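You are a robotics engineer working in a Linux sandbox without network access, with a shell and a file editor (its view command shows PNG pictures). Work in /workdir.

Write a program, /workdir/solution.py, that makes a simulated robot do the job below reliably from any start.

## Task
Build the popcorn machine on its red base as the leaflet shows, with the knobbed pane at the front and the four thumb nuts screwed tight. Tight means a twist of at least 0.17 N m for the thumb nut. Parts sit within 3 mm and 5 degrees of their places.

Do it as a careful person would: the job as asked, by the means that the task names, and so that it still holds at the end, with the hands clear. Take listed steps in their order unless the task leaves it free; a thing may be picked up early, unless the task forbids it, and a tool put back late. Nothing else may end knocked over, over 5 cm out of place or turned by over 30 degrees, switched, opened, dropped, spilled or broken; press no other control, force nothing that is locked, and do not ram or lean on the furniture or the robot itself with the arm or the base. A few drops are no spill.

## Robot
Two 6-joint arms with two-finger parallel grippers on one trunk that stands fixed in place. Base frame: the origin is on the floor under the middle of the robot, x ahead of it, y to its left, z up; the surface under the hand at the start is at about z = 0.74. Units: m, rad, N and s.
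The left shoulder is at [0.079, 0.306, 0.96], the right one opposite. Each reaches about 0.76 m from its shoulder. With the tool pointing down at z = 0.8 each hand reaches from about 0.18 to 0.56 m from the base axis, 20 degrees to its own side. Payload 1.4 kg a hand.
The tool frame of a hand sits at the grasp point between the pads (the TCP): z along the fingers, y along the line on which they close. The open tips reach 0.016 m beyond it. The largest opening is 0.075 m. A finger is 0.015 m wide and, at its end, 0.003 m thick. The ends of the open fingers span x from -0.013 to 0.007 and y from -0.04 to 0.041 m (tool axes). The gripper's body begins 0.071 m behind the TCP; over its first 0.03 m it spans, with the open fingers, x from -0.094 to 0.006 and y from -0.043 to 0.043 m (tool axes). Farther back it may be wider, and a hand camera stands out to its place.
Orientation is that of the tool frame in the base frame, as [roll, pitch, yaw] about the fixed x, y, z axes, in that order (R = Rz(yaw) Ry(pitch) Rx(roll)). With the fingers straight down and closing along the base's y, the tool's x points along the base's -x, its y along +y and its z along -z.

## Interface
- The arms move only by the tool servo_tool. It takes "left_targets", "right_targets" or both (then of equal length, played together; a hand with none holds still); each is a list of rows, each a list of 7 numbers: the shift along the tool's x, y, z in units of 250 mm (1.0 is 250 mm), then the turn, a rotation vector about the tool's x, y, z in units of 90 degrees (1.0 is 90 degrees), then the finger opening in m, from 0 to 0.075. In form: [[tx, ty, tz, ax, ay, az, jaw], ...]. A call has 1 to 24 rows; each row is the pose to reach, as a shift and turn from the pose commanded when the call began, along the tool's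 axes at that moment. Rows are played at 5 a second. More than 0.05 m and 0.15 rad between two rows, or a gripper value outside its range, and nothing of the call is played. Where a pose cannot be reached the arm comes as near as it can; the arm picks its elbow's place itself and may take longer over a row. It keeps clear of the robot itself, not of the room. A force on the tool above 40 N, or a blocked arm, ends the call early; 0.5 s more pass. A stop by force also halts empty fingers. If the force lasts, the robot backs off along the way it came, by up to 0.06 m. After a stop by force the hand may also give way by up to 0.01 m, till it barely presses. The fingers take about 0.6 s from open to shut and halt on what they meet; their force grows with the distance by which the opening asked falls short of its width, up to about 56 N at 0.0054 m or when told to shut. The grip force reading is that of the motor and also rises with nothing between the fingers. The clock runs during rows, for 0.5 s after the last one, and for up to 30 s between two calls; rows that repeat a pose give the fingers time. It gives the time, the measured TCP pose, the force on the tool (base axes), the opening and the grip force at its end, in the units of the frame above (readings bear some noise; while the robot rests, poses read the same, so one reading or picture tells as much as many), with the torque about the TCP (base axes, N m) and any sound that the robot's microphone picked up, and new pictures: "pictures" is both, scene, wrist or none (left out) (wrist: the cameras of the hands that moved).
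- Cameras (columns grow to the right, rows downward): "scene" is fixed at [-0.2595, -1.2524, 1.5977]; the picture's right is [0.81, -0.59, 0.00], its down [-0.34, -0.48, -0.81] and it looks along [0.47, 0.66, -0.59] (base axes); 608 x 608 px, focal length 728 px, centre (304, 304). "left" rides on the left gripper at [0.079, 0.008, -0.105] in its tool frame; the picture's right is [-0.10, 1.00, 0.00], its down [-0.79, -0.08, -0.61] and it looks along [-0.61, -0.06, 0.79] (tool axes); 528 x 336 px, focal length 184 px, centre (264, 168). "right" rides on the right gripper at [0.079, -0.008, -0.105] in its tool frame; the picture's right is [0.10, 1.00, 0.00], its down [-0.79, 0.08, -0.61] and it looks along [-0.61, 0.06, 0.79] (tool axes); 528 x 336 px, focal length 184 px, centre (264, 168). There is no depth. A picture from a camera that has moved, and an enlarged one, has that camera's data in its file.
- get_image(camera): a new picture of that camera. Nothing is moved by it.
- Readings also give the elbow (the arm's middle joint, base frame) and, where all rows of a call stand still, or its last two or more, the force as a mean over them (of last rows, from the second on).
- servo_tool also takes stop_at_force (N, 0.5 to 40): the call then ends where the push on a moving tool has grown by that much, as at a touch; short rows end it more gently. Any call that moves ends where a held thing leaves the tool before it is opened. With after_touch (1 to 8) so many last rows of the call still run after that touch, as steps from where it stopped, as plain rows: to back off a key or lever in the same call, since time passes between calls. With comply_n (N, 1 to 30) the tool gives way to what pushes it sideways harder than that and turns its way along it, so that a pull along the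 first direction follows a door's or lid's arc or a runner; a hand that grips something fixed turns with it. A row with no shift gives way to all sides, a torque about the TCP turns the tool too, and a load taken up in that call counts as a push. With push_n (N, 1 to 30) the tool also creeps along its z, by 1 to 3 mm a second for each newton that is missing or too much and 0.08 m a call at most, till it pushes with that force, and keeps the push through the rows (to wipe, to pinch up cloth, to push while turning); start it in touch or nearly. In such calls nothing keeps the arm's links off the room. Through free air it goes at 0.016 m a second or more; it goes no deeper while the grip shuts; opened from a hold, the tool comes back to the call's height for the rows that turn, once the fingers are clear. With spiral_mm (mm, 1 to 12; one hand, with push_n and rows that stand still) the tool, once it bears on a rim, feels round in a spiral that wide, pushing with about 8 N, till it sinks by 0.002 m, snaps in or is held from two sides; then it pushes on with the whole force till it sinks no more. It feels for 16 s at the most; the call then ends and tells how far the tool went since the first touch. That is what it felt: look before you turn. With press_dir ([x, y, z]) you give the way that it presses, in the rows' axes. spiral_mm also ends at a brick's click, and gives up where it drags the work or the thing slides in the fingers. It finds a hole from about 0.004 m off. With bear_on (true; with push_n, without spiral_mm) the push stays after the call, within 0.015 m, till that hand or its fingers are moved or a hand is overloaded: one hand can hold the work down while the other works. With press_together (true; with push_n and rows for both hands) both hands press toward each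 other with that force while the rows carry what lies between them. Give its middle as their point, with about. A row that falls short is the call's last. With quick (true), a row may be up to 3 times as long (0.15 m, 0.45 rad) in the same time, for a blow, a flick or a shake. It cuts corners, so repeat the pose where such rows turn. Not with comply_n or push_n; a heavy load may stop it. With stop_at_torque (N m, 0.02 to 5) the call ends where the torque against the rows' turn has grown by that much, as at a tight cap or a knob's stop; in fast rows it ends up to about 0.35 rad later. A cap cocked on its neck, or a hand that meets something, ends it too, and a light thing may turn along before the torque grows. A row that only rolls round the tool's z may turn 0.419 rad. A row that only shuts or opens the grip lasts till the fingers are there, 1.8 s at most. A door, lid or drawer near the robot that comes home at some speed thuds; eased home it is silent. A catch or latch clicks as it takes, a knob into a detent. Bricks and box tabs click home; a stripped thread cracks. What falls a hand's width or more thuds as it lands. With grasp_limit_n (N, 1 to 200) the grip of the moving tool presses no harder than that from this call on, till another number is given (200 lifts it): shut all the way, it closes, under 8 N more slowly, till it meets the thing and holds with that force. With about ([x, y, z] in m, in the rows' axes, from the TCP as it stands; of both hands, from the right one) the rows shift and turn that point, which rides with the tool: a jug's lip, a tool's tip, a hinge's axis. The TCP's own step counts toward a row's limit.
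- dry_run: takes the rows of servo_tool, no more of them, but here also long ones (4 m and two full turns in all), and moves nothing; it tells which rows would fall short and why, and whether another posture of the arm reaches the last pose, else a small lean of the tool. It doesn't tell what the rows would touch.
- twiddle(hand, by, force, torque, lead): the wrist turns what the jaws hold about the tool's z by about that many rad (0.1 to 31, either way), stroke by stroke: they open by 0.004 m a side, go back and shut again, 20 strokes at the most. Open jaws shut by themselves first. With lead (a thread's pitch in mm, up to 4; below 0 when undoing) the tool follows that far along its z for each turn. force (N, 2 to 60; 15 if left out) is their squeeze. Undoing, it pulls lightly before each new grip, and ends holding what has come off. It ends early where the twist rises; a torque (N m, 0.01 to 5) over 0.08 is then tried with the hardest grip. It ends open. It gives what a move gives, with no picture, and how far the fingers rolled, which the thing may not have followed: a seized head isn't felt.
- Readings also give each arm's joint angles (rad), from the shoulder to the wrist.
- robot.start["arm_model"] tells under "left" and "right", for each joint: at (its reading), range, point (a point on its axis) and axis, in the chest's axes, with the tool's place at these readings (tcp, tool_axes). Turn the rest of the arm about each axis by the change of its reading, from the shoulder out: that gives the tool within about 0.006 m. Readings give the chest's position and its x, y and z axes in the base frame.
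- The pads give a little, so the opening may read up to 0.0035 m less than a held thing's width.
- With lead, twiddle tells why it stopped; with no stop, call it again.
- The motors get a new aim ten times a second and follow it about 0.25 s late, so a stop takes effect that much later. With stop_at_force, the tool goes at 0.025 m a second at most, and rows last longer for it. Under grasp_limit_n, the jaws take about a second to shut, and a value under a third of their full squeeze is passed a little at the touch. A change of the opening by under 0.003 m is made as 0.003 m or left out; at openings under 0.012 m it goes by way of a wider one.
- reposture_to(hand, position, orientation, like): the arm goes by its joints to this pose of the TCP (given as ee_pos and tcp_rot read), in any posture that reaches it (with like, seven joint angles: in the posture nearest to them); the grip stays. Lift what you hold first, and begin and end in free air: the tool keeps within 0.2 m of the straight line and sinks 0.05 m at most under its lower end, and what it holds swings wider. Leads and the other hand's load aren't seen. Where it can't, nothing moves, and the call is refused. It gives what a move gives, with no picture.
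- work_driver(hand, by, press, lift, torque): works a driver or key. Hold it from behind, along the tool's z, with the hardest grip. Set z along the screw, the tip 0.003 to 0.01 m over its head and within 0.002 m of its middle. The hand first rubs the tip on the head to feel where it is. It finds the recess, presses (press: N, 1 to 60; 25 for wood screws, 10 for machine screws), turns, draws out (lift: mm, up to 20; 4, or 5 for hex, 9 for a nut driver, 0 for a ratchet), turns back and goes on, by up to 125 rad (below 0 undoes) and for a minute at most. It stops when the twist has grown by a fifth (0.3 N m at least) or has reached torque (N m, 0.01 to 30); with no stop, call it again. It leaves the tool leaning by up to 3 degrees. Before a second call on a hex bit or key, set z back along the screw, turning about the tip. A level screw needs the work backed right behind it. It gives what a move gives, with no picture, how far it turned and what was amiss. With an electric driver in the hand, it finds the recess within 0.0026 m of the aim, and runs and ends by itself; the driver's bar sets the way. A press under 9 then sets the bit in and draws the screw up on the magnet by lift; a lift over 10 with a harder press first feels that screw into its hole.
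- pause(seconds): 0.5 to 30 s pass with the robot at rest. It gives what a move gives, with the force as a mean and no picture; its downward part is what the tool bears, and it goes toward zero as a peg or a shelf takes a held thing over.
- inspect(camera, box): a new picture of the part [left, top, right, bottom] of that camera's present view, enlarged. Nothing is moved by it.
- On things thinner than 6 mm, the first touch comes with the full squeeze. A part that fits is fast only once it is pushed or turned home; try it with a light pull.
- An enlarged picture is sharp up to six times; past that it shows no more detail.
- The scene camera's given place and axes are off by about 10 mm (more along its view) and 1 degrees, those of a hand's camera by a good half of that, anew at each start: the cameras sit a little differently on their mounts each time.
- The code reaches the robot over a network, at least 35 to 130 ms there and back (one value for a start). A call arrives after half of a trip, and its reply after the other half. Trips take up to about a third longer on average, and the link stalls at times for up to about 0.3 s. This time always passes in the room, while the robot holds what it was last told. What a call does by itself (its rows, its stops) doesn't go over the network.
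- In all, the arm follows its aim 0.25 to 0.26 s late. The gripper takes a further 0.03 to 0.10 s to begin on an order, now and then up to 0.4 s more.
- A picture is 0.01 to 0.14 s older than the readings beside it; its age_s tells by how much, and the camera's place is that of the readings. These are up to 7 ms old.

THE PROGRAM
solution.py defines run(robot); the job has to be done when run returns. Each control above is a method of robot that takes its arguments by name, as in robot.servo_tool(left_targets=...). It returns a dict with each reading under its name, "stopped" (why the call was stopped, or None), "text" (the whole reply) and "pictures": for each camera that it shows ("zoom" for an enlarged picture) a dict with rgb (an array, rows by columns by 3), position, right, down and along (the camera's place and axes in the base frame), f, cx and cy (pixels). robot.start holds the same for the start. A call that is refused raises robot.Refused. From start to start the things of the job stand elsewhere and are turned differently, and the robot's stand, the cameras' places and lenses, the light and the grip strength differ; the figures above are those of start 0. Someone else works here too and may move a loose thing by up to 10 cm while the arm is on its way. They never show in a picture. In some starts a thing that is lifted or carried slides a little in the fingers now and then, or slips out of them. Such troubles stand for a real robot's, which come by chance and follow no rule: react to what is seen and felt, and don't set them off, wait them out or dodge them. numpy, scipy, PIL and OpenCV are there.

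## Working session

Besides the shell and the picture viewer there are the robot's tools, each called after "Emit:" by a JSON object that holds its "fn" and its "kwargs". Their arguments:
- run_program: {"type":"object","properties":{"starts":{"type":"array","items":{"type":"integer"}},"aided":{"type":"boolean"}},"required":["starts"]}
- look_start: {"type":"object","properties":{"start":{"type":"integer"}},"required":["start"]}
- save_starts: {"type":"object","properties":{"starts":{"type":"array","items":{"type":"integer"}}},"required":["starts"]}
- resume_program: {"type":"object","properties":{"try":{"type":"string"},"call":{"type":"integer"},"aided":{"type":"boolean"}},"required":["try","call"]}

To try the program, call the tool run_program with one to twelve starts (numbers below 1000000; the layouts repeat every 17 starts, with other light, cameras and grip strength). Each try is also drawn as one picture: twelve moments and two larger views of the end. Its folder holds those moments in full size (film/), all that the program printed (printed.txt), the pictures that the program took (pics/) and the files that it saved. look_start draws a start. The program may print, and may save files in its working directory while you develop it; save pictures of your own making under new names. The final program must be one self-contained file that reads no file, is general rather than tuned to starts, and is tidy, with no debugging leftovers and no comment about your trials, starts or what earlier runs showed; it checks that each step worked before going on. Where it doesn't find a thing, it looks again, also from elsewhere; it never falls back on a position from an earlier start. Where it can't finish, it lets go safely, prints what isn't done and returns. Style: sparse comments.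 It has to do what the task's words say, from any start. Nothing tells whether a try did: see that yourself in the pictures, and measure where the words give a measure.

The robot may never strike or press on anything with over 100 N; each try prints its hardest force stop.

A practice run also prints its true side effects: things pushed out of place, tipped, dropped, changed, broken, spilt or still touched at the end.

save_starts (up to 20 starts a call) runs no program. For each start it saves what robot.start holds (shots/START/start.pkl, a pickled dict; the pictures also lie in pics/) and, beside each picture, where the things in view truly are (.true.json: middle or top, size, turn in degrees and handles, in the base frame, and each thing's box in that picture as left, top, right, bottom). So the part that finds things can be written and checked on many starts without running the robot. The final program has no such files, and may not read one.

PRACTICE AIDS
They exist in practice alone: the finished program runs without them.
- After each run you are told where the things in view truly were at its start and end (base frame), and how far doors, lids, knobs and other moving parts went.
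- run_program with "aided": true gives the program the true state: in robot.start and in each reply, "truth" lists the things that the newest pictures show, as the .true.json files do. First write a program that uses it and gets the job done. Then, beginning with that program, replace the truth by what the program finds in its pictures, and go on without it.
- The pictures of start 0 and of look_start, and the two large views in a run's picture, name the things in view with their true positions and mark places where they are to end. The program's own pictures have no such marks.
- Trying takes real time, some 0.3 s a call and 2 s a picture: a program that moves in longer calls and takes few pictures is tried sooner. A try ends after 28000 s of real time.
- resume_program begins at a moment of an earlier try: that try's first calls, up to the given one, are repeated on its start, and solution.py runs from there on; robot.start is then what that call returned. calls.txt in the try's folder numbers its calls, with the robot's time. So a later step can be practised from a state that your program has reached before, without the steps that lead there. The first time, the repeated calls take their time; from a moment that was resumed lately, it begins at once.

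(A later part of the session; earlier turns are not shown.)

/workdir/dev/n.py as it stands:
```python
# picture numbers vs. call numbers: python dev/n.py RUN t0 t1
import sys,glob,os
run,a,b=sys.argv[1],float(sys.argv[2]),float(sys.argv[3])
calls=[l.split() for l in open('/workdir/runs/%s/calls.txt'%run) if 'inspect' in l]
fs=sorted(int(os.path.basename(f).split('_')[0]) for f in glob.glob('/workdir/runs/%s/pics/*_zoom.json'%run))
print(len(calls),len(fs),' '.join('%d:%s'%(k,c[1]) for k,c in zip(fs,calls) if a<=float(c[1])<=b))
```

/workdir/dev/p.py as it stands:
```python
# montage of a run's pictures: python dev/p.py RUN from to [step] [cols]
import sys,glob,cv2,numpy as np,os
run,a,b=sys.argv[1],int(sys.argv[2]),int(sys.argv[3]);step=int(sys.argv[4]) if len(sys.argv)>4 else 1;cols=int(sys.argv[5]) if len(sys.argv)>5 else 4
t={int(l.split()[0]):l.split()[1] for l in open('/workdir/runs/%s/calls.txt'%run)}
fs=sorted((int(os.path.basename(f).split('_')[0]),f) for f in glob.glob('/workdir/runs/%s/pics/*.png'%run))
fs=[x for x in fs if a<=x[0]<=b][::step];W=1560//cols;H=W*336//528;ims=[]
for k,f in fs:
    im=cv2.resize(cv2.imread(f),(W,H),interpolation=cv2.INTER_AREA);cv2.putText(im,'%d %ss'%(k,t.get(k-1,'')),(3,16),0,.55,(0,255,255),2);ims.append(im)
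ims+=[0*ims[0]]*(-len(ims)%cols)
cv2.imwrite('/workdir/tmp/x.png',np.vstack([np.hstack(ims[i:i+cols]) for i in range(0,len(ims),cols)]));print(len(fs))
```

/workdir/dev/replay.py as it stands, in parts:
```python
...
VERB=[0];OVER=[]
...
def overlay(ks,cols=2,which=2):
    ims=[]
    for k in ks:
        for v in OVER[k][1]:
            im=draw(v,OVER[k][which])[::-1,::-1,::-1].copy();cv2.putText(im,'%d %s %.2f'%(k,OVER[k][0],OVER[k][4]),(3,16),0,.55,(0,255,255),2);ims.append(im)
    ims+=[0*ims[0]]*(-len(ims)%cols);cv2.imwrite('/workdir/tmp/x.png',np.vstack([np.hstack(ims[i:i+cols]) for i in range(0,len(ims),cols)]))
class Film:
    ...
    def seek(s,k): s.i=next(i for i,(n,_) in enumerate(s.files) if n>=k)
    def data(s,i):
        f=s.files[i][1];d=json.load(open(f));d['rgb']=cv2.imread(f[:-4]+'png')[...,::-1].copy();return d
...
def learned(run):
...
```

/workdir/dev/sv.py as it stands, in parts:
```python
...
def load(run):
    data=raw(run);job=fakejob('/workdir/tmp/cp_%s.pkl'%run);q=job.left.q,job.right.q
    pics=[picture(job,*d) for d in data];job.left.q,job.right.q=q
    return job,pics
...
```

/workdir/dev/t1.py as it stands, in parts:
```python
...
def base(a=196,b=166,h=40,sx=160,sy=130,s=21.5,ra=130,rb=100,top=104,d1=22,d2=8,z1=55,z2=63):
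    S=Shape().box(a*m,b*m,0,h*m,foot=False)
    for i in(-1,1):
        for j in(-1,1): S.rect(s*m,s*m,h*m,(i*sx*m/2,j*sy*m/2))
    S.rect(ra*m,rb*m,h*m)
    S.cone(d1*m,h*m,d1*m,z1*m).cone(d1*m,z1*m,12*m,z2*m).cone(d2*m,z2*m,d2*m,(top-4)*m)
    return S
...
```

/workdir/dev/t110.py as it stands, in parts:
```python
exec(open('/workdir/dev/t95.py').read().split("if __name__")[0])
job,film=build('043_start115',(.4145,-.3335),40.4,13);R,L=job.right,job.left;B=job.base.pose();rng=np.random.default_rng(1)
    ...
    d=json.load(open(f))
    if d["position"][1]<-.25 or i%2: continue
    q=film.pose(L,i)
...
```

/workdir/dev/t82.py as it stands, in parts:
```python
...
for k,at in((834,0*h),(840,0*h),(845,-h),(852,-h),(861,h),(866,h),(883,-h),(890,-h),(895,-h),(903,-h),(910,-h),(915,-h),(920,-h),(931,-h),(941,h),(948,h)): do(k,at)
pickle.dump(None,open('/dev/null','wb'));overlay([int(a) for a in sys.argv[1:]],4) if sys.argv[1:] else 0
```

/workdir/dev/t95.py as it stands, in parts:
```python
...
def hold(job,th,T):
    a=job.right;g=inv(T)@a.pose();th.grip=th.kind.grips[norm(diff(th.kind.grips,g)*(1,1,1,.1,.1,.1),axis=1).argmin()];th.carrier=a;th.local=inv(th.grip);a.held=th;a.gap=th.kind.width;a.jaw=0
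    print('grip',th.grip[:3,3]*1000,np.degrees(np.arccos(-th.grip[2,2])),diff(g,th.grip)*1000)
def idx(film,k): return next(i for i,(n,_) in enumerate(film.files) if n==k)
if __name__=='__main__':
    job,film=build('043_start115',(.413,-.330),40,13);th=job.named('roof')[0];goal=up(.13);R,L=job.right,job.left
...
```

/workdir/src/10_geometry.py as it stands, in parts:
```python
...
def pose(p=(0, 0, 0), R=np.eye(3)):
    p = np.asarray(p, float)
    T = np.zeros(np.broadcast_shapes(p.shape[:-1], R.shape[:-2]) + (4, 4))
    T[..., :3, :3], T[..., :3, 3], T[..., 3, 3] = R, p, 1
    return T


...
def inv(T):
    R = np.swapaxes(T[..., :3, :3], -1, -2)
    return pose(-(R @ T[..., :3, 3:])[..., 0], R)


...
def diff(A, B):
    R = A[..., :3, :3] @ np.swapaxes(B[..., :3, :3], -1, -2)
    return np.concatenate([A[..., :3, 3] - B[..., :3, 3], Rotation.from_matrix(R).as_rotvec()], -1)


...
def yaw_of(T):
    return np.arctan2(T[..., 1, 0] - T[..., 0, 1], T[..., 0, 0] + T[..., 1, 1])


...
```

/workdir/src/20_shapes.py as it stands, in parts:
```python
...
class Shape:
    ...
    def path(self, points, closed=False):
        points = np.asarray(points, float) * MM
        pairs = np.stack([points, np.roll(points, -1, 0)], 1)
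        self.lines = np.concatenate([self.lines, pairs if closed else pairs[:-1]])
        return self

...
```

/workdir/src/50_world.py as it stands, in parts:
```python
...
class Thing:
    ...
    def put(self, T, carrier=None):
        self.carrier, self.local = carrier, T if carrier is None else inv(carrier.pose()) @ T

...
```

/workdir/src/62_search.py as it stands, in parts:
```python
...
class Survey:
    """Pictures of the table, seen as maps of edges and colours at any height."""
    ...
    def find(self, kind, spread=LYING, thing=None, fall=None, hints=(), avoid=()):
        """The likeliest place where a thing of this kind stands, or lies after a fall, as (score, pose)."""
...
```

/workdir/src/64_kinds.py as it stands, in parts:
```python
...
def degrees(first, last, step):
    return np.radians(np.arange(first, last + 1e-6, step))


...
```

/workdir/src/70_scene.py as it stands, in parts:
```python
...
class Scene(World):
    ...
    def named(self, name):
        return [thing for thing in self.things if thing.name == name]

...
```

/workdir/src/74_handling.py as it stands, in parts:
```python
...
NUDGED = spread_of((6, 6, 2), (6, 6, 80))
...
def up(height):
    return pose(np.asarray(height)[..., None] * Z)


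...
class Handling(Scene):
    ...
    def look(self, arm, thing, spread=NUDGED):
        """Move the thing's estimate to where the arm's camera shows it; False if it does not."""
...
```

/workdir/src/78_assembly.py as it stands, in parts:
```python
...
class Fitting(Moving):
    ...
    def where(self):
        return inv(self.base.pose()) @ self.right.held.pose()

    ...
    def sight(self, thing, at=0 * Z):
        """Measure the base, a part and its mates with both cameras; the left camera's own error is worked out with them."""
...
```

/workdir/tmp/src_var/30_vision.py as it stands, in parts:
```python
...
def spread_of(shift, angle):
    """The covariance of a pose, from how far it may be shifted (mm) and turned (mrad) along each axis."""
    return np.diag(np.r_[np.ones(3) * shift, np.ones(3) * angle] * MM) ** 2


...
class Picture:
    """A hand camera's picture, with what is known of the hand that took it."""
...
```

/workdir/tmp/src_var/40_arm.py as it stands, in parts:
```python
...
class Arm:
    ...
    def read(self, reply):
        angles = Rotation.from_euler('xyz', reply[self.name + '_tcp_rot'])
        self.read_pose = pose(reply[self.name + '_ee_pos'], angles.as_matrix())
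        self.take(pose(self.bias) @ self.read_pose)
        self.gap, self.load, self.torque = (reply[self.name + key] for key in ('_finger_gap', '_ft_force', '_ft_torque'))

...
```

```bash
cd /workdir && for i in $(seq 60); do [ -f tmp/cal_046_start131.pkl ] && break; sleep 2; done; cat > dev/t111.py <<'E'
exec(open('/workdir/dev/t95.py').read().split("if __name__")[0])
job,film=learned('046_start131');th=job.named('pan')[0];R,L=job.right,job.left;goal=up(-.004)
print(job.base.pose()[:3,3],th.pose()[:3,3],R.offset*1000)
VERB[0]=1
film.seek(169);R.q=film.pose(R,film.i);R.gap=.021
# find the pan at its relay place
d=film.data(film.i);pic=Picture(d,R);sc,T=Survey(job,[pic]).find(th.kind,thing=th);print(sc,T[:3,3]);th.put(T)
for k in (169,174):
    film.seek(k);R.q=film.pose(R,film.i);print(k,job.look(R,th))
R.q=film.pose(R,idx(film,180));hold(job,th,up(.04)@th.pose())
for k in(180,187,192,198,205,211,218,231,249,271):
    film.seek(k);R.q=film.pose(R,film.i)
    try:
        if k in(180,187,249): job.look(R,th);tag='look '
        else:
            L.q=film.pose(L,film.i+2);n=len(OVER);job.sight(th);tag='sight'
    except Lost as e: tag='lost'
    print(k,tag,'at',diff(job.where(),goal)*1000,'hand',diff(inv(th.grip),th.local)*1000,'base',job.base.pose()[:3,3]*1000,'%.1f'%np.degrees(yaw_of(job.base.pose())),'q',np.degrees(R.q).round())
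pickle.dump(0,open('/dev/null','wb'))
overlay([k for k in range(len(OVER)) if OVER[k][0].startswith('pan')][2:9],4)
E
time python dev/t111.py
```

```text
[ 0.6 -0.2  0.8] [ 0.4 -0.5  0.7] [ -7.8 -10.2   3.1 -24.7  -5.4   7.3]
0.5048361511968735 [ 0.4 -0.7  0.7]
     fit 0 pan/r 0.56 0.95 [-0.3  0.1  0.1 -0.5  1.  -2.2]
169 True
     fit 1 pan/r 0.54 0.95 [ 1.9  1.6 -0.2 -1.1  1.1  3.9]
174 True
grip [-62.5   0.   22. ] 40.000000000000014 [ -2.4   4.4   1.9  -8.7  13.8 -30.9]
     fit 2 pan/r 0.74 0.93 [-1.4  2.7 -0.8 -3.   7.5 10.9]
180 look  at [ 451.6 -322.3   -2.7  -31.4   13.5 1927.1] hand [-2.8 -0.4  1.4  1.1 -1.6 13.5] base [ 582.5 -176.4  788.2] -74.6 q [-56.  41.  98.   2.   0.  -3.]
     fit 3 pan/r 0.66 0.97 [-1.3 -0.3 -0.7 -4.2 -0.3  5. ]
187 look  at [   2.5   -4.5   87.3   -8.     1.2 3136.1] hand [-3.4 -0.1  1.6  0.1 -2.4  6.5] base [ 582.5 -176.4  788.2] -74.6 q [ 6. 38. 80. 23. -6. -8.]
     fit 4 base/r 0.85 0.98 [ 0.7 -1.3 -0.2  0.7  0.4 -0.5]
     fit 5 pan/r 0.62 0.97 [ 0.3  0.7 -0.2 -6.5 -2.6 17.6]
     fit 6 base/l 0.86 0.99 [-0.4 -0.3  0.1 -1.3  1.  -0.5]
     fit 7 pan/l 0.56 0.95 [-1.  -0.6  0.2 -3.   2.3 -1.9]
   sight [ 1.  -1.1 -0.3  0.6  0.2 -0.3] [ 0.3 -0.3  0.2 -4.9  0.1  5.6] [-0.7 -0.6  0.1 -2.2 -0.6 -0.8]
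   leans []
192 sight at [    0.2    -0.7    71.9    12.3    -1.4 -3136.8] hand [-3.1  0.3  1.7  0.1 -3.8 13.8] base [ 583.5 -177.5  787.8] -74.7 q [ 6. 40. 81. 21. -6. -8.]
     fit 8 base/r 0.83 0.97 [ 0.2 -0.6  0.3  0.6 -0.3 -0.5]
     fit 9 pan/r 0.66 0.95 [ -19.9   -5.5  -13.5 -142.4  486.2    8.2]
     fit 10 base/l 0.89 0.99 [-0.9  0.2 -0.4 -1.5  1.5 -0.4]
     fit 11 pan/l 0.00 0.77 [-0.9  0.8 -2.1 -2.3 27.8 22.8]
   sight [ 0.2 -0.6  0.7 -0.4 -0.2 -0.7] [ -18.9   -5.   -12.6 -133.4  477.2   -2.5] [-0.7  0.3 -0.5 -1.2  1.4 -0.5]
   leans []
198 sight at [   -1.2   -19.3    49.4     2.8  -766.  -3042.8] hand [ -26.2    0.3    4.7   -4.6 -499.2   11.5] base [ 583.7 -178.1  788.5] -74.7 q [ 6. 41. 82. 19. -6. -8.]
     fit 12 base/r 0.80 0.50 [ 2.2  0.   1.6 -1.2 -2.2 -0.8]
     fit 13 pan/r 0.68 0.34 [ -7.3  -1.9  -3.2 -14.5   9.7  -2.5]
     fit 14 base/l 0.87 0.99 [-3.2  0.1 -2.2 -0.9  2.3  0.4]
     fit 15 pan/l 0.00 0.81 [  3.5   0.7   1.9  23.8 -17.9  -6.8]
   sight [ 2.2  0.   1.3 -1.5 -1.9 -0.9] [-7.1 -1.7 -2.4 -2.5 12.7 -5. ] [-3.   0.2 -2.3 -0.6  2.4  0.3]
   leans []
205 sight at [   -1.7    -9.3    57.     -8.4    -3.9 -3139.2] hand [ -31.1    0.1   10.7   -8.3 -512.1    7.7] base [ 585.9 -178.1  789.8] -74.8 q [  4.  32. 114. -34. -11.  -4.]
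     fit 16 base/r 0.84 0.48 [-0.4  0.5  1.1 -0.9 -1.4 -0.5]
     fit 17 pan/r 0.67 0.35 [  0.2  -0.1  -0.7 -10.6  -2.1  -4.3]
     fit 18 base/l 0.87 0.99 [-2.7 -0.3 -1.6 -1.   2.   0.5]
     fit 19 pan/l 0.00 0.81 [ -5.6  -1.    0.7 -18.7  81.9   2.3]
   sight [-0.5  0.5 -0.5  0.2  0.7 -0.4] [ 0.  -0.1 -0.  -0.   0.8 -2.2] [-2.5 -0.2 -1.6 -0.7  2.   0.4]
   leans []
211 sight at [   -0.     -6.7    60.6     8.5    10.6 -3137. ] hand [ -31.1    0.1   10.7  -10.  -512.8    6.3] base [ 585.4 -177.6  789.3] -74.8 q [  4.  32. 114. -34. -11.  -4.]
     fit 20 base/r 0.80 0.50 [-0.7  0.7  0.3 -0.9 -0.9 -0.2]
     fit 21 pan/r 0.67 0.27 [  0.3  -0.1  -0.6 -10.4  -1.8  -4.2]
     fit 22 base/l 0.85 0.99 [-1.8 -0.9 -0.9 -1.   1.7  0.7]
     fit 23 pan/l 0.00 0.80 [ -2.2  -2.6   1.6  18.1 -40.3  -4.8]
   sight [-0.9  0.5 -0.7 -0.1  0.5 -0.1] [-0.1  0.2 -0.1 -0.1  1.1  0.7] [-1.5 -0.7 -0.9 -0.6  1.7  0.6]
   leans []
218 sight at [    0.      2.4    66.8     5.4    56.9 -3134.7] hand [ -31.2   -0.1   10.7   -9.2 -513.9    6.6] base [ 584.5 -177.1  788.5] -74.8 q [  4.  33. 113. -36. -11.  -4.]
     fit 24 base/r 0.82 0.51 [-0.2  1.2  0.9 -0.8 -1.4  0. ]
     fit 25 pan/r 0.72 0.82 [  4.9   0.4   8.5   9.8 -55.9 -17.2]
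     fit 26 base/l 0.86 0.99 [-1.1 -1.7 -1.2 -1.3  1.9  0.8]
     fit 27 pan/l 0.00 0.93 [  7.3   2.1   4.5  23.3 -53.    4.3]
   sight [-0.3  1.1  0.6  0.1 -0.5  0.2] [  3.9   0.5   9.1  18.9 -53.4   0.5] [-0.8 -1.5 -1.2 -0.9  1.9  0.6]
   leans []
231 sight at [   -0.      7.7    74.7    -8.4   144.3 -3137.9] hand [ -21.4    0.4    9.8   -6.2 -457.4    3.5] base [ 584.2 -176.   789.1] -74.8 q [  4.  33. 113. -36. -11.  -4.]
     fit 28 pan/r 0.72 0.28 [ 0.3 -0.1 -0.4 -5.8 -1.6 -4.7]
249 look  at [   -2.7     3.3   108.    -19.5   859.1 -3001.7] hand [ -21.5    0.2    9.9   -5.2 -457.5    5.7] base [ 584.2 -176.   789.1] -74.8 q [  3.  40. 127. -85. -14.   2.]
     fit 29 base/r 0.00 0.50 [ 1.4 -4.2 -6.3  4.  -1.  -7.7]
     fit 30 pan/r 0.77 0.43 [ 0.7 -0.1 -0.1 -6.2 -2.5 -5.9]
     fit 31 base/l 0.81 0.99 [-2.  -2.  -0.3 -2.7 -0.3  1.4]
     fit 32 pan/l 0.00 0.93 [  7.7   7.2  -3.4  26.3 -78.4   5.3]
   sight [-0.7 -0.6 -1.1  0.2  0.8  0.5] [ 0.4  0.   0.3 -0.3 -0.9 -1.3] [-1.4 -1.2 -0.2 -2.  -0.2  1. ]
   leans []
271 sight at [   -1.6     7.7   142.     -7.8   881.3 -3003.6] hand [ -21.3    0.3    9.5   -6.5 -456.7    6.2] base [ 583.5 -176.6  788. ] -74.7 q [  3.  35. 127. -80. -13.   2.]
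real	0m13.546s
user	0m13.630s
sys	0m0.056s
```

```bash
cd /workdir && cat runs/046_start132/printed.txt | head -30; python dev/n.py 046_start132 3330 3700; tail -n 1 runs/046_start132/calls.txt; ls tmp/cal_046*; (python -c "
import sys; sys.path.insert(0,'dev')
from replay import *
learned('046_start126')" > tmp/l126.txt 2>&1 &) ; python dev/p.py 046_start132 1880 2060 1 5
```

```text
Setback: the knobbed pane could not be held over its place
Setback: the right arm is held back
Setback: the sign is not where it was
Setback: the sign was not found again
Setback: the sign was not found again
Setback: the sign was not found again
Setback: the sign was not found again
Setback: the sign was not found again
Setback: the sign was not found again
Setback: the sign was not found again
Setback: the sign was not found again
Setback: the sign was not found again
Setback: the sign was not found again
Setback: the sign was not found again
Stopped: the sign was not found again
Not done: sign
986 986 1883:3383.8 1885:3385.7 1890:3393.2 1895:3407.1 1898:3409.5 1899:3409.6 1900:3410.3 1901:3410.5 1903:3412.7 1904:3412.9 1905:3413.6 1906:3413.8 1908:3415.8 1909:3416.0 1910:3416.7 1911:3416.8 1917:3429.0 1918:3429.1 1919:3429.8 1920:3429.9 1927:3449.5 1945:3481.4 1946:3481.5 1952:3494.6 1953:3494.8 1959:3508.2 1960:3508.4 1963:3511.3 1964:3511.4 1967:3514.8 1968:3515.0 1971:3517.8 1972:3518.0 1977:3525.9 1978:3526.0 1981:3528.9 1982:3529.0 1985:3532.3 1986:3532.4 1989:3535.2 1990:3535.4 1993:3538.6 1994:3538.7 1997:3541.6 1998:3541.7 2003:3552.8 2004:3552.9 2007:3555.8 2008:3555.9 2011:3559.3 2012:3559.5 2015:3562.3 2016:3562.4 2021:3570.4 2022:3570.5 2025:3573.4 2026:3573.5 2029:3576.8 2030:3576.9 2033:3579.8 2034:3580.0 2037:3583.2 2038:3583.3 2041:3586.3 2042:3586.5 2047:3600.4 2048:3600.5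 2054:3613.8 2055:3613.9 2061:3627.7 2062:3627.8 2065:3630.7 2066:3630.8 2069:3634.3 2070:3634.4 2073:3637.3 2074:3637.4 2079:3645.3 2080:3645.5 2083:3648.3 2084:3648.5 2087:3651.7 2088:3651.8 2091:3654.7 2092:3654.8 2095:3658.1 2096:3658.2 2099:3661.1 2100:3661.2 2106:3673.0 2107:3673.1 2110:3676.0 2111:3676.1 2114:3679.6 2115:3679.7 2118:3682.6 2119:3682.7 2124:3690.6 2125:3690.8 2128:3693.6 2129:3693.7 2132:3697.0 2133:3697.1 2136:3700.0
2985 4801.8 s servo_tool
tmp/cal_046_start131.pkl
tmp/cal_046_start132.pkl
69
```

View /workdir/tmp/x.png

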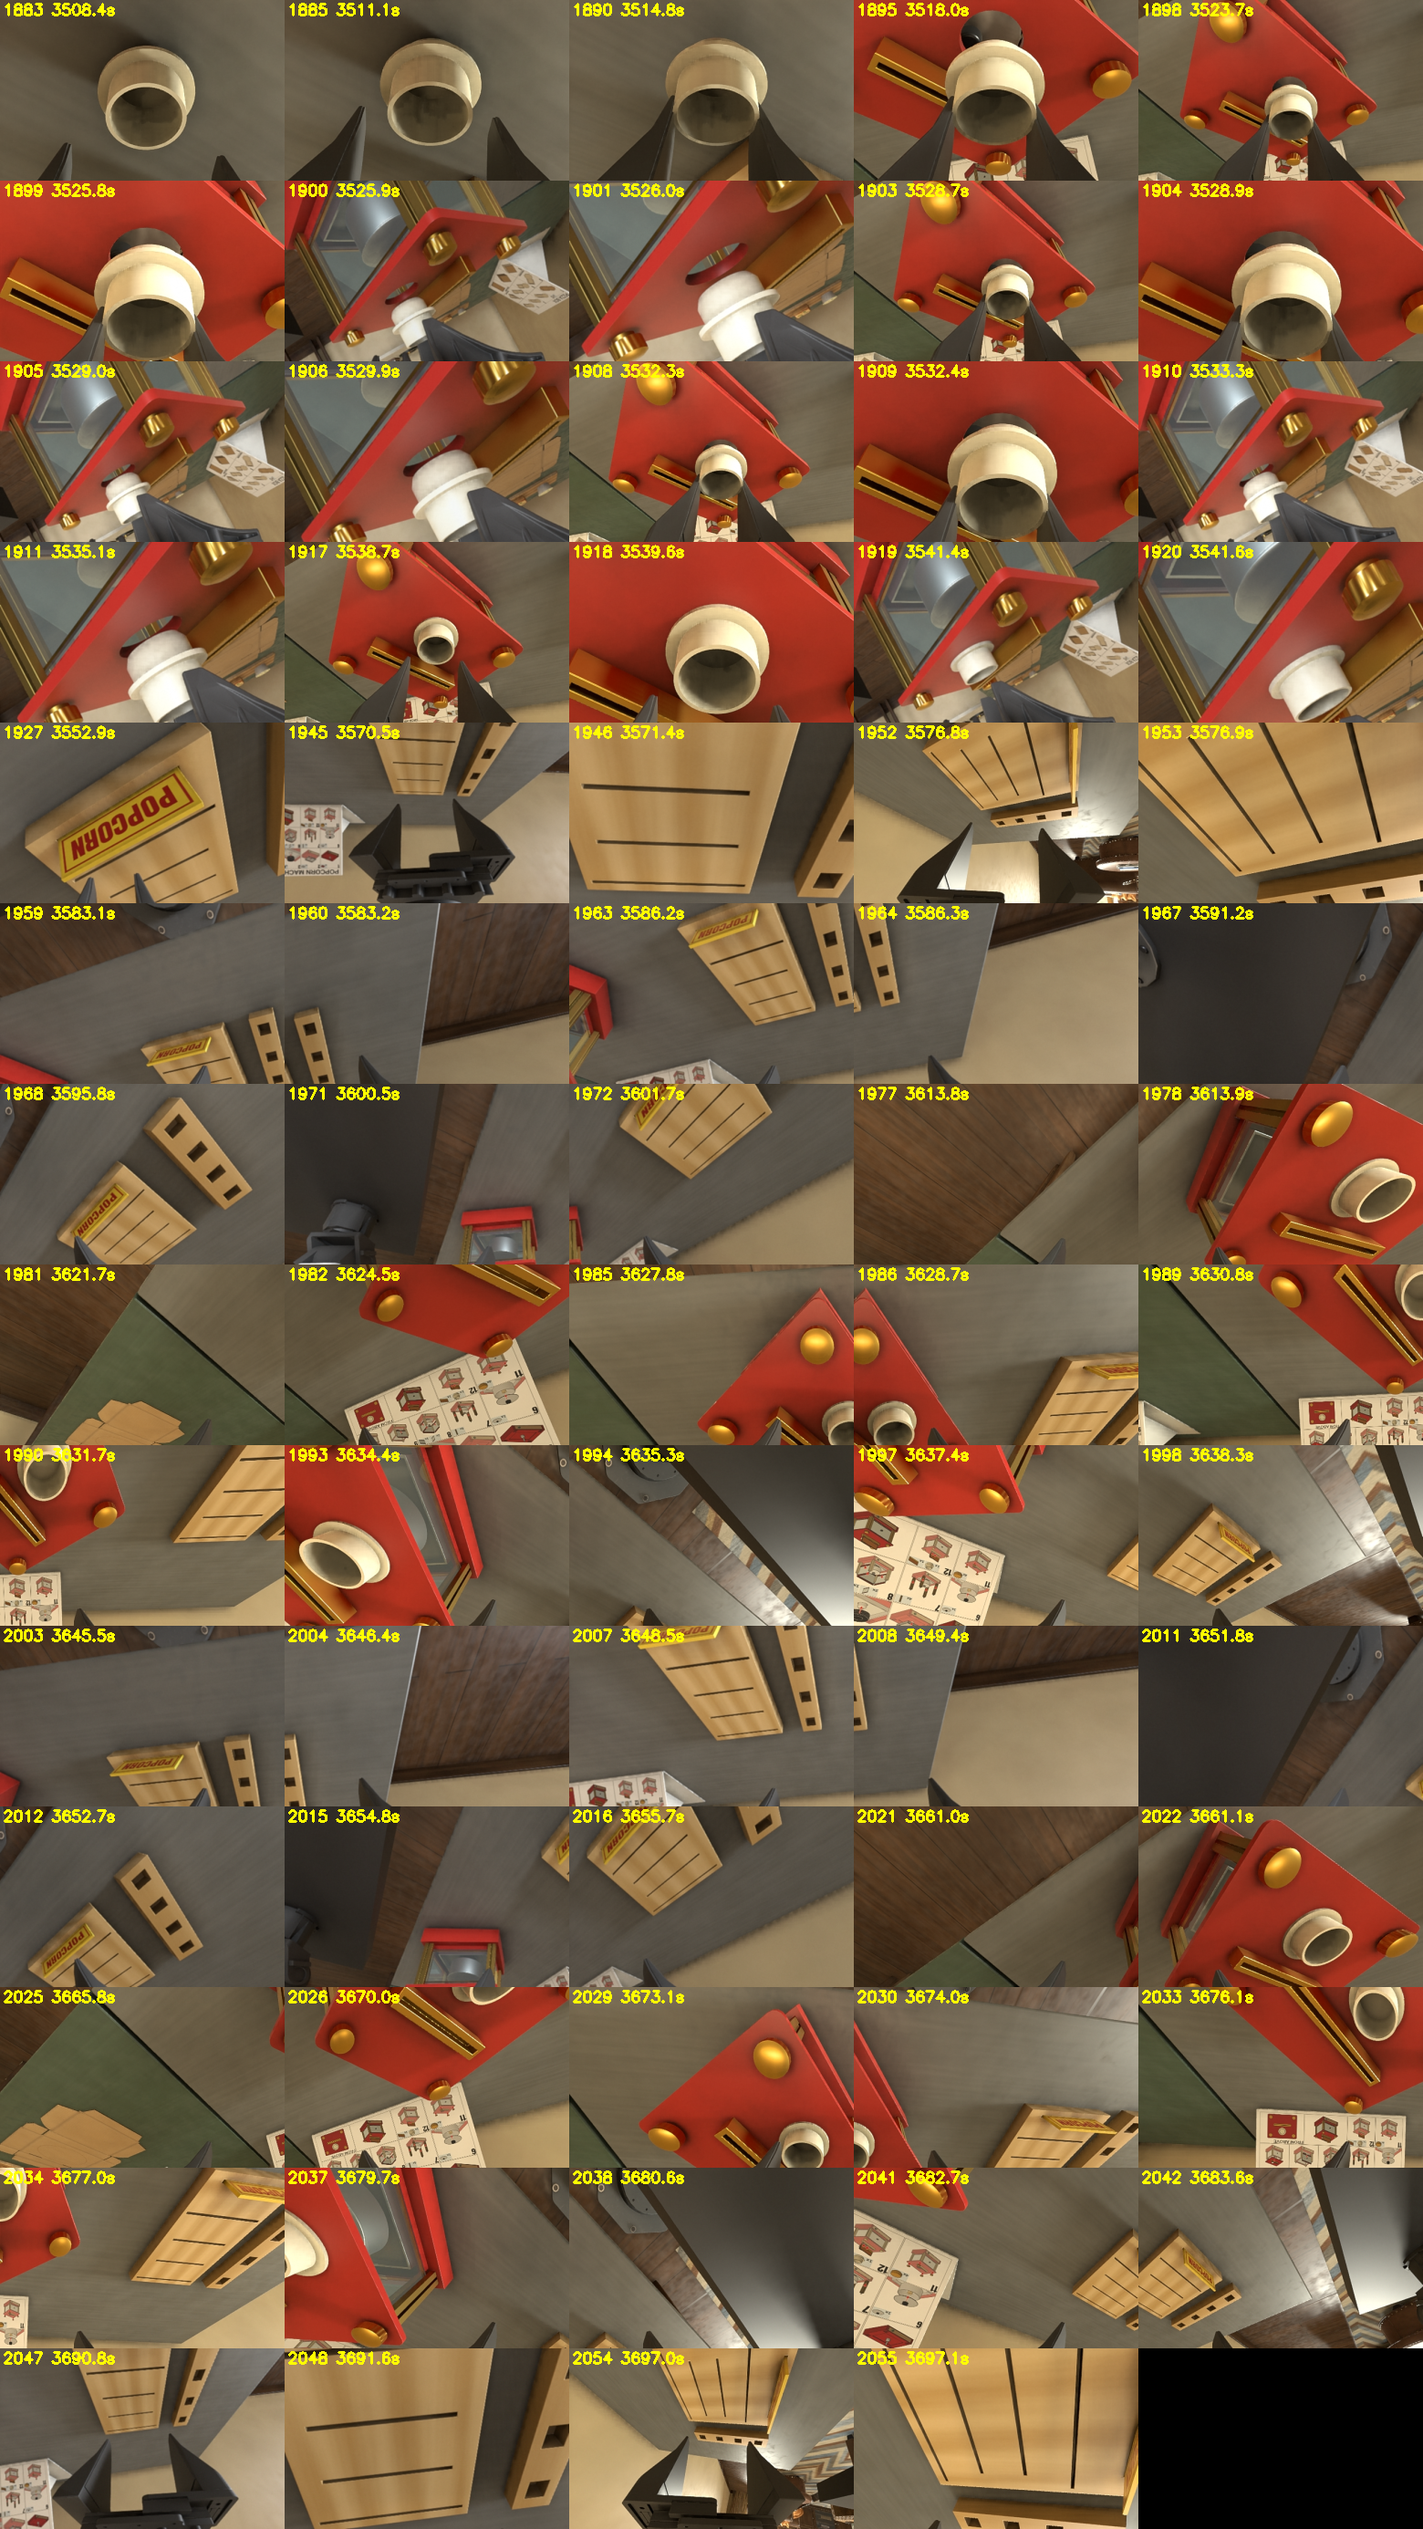

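```bash
cd /workdir && awk '$2>3428 && $2<3496 {printf "%s:%s:%s ", $1,$2,substr($4,1,3)}' runs/046_start132/calls.txt; ls runs/046_start132/film; cat > dev/t112.py <<'E'
exec(open('/workdir/dev/t95.py').read().split("if __name__")[0])
job,film=learned('046_start132');th=job.named('sign')[0];R,L=job.right,job.left
np.set_printoptions(precision=3)
print([(t.name,t.pose()[:3,3].round(3),round(np.degrees(yaw_of(t.pose())))) for t in job.things if 'rack' in t.name or t.name=='sign'])
VERB[0]=1
for arm in (R,L):
    film.seek(1927);arm.q=film.pose(arm,film.i);print(arm.name,arm.q,(arm.pose()@arm.mount)[:3,3],json.load(open(film.files[film.i][1]))['position'])
print(os.path.basename(film.files[film.i][1]),json.load(open(film.files[film.i][1])).keys())
T0=th.pose()
for arm in (R,L):
    th.put(T0);film.seek(1927);arm.q=film.pose(arm,film.i);print(arm.name,job.look(arm,th,NUDGED+spread_of(0,15)),th.pose()[:3,3])
overlay([0,1])
E
python dev/t112.py; grep -n "sign" shots/132/*.true.json | head -3
```

```text
1839:3428.8:ser 1840:3429.0:ins 1841:3429.1:ins 1842:3429.8:ins 1843:3429.9:ins 1844:3432.4:rep 1845:3437.8:ser 1846:3439.0:ser 1847:3444.0:ser 1848:3445.1:rep 1849:3449.4:ser 1850:3449.5:ins 1851:3450.6:rep 1852:3453.6:ser 1853:3454.4:rep 1854:3455.5:ser 1855:3457.1:ser 1856:3458.8:ser 1857:3460.8:ser 1858:3462.5:ser 1859:3463.5:ser 1860:3467.8:ser 1861:3468.6:rep 1862:3470.1:ser 1863:3471.5:ser 1864:3476.0:ser 1865:3477.0:rep 1866:3481.2:ser 1867:3481.4:ins 1868:3481.5:ins 1869:3482.8:rep 1870:3487.0:ser 1871:3488.0:rep 1872:3493.5:ser 1873:3494.5:ser 1874:3494.6:ins 1875:3494.8:ins 00_0s.png
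01_75s.png
02_246s.png
03_471s.png
04_799s.png
05_1217s.png
06_1676s.png
07_2545s.png
08_2973s.png
09_3481s.png
10_4280s.png
11_4802s.png
[('pane rack', array([0.381, 0.101, 0.738]), -90), ('sign', array([0.381, 0.101, 0.751]), -90), ('post rack', array([0.483, 0.251, 0.739]), 90)]
right [0.911 0.708 1.307 0.905 0.258 1.489] [0.265 0.119 0.948] [0.2595, 0.1247, 0.9458]
left [-0.687  0.361  1.841  0.681 -0.222 -0.248] [0.262 0.123 0.945] [0.2595, 0.1247, 0.9458]
1927_zoom.json dict_keys(['position', 'right', 'down', 'along', 'f', 'cx', 'cy', 'age_s'])
     fit 0 sign/r 0.89 1.00 [ -6.723  -8.497  -0.387   6.144  34.375 -22.223]
right True [0.375 0.093 0.75 ]
     fit 1 sign/l 0.88 1.00 [-1.487 -2.672  0.781 -0.526  1.987  0.628]
left True [0.38  0.099 0.752]grep: shots/132/*.true.json: No such file or directory
```

View /workdir/tmp/x.png

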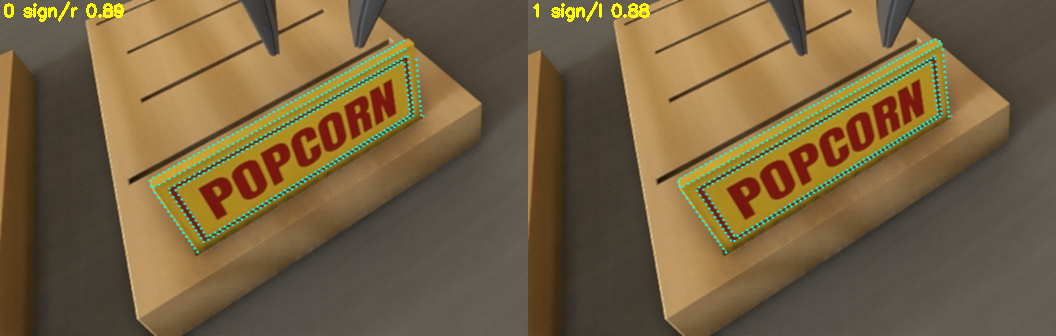

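```bash
cd /workdir && cat runs/046_start126/printed.txt | head -30; python dev/n.py 046_start126 270 620; awk '$2>290 && $2<380 {printf "%s:%s:%s ", $1,$2,substr($4,1,3)}' runs/046_start126/calls.txt; python dev/p.py 046_start126 240 300 1 5
```

```text
Setback: the pot is not where it was
Setback: the pot is not where it was
Setback: the pot is not where it was
Setback: the pot is not where it was
Setback: the pot is not where it was
Setback: the pot is not where it was
Setback: the pot is not where it was
Setback: the pot was not found again
Setback: the pot could not be brought within reach
Setback: the pot could not be brought within reach
Setback: the pot could not be brought within reach
Setback: the pot could not be brought within reach
Stopped: the pot could not be brought within reach
Not done: sign, knobbed pane, narrow pane, narrow pane, wide pane, post, post, post, post, roof, lid, pot, cup, stirrer, nut, nut, nut, nut
245 245 221:270.8 222:270.9 229:282.6 230:282.7 231:283.6 232:283.7 240:297.2 242:299.3 249:307.3 257:323.4 259:323.6 265:339.6 266:339.7 273:354.9 274:355.4 282:369.8 288:382.9 289:382.9 295:399.1 296:399.2 303:416.4 304:419.3 307:424.2 308:424.6 317:442.5 324:455.9 325:456.0 331:468.3 332:468.4 339:481.6 340:482.1 347:494.9 352:505.3 353:505.4 360:520.3 361:520.4 368:537.5 369:538.0 374:551.8 375:552.4 380:561.9 381:562.0 384:564.8 385:564.9 389:568.0 390:568.1 393:570.9 394:571.0 397:574.1 398:574.2 401:577.0 402:577.1 407:585.6 408:585.7 411:588.4 412:588.5 415:591.9 416:592.0 419:594.7 420:594.8 426:606.7 427:607.2 430:610.0 431:610.5
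203:290.5:ser 204:291.4:ser 205:295.1:ser 206:295.9:rep 207:297.1:ser 208:297.2:ins 209:299.2:ser 210:299.3:ins 211:301.3:ser 212:302.3:ser 213:304.3:ser 214:305.9:ser 215:307.2:ser 216:307.3:ins 217:309.9:ser 218:310.8:rep 219:312.2:ser 220:313.6:ser 221:317.4:ser 222:318.4:rep 223:323.4:ser 224:323.4:ins 225:323.6:ins 226:326.1:rep 227:331.1:ser 228:332.0:rep 229:337.5:ser 230:339.5:ser 231:339.6:ins 232:339.7:ins 233:342.0:rep 234:347.5:ser 235:349.5:ser 236:350.6:rep 237:354.8:ser 238:354.9:ins 239:355.4:ins 240:358.2:rep 241:362.4:ser 242:363.4:rep 243:367.9:ser 244:368.7:rep 245:369.7:ser 246:369.8:ins 247:372.8:ser 248:377.2:ser 249:378.1:rep 14
```

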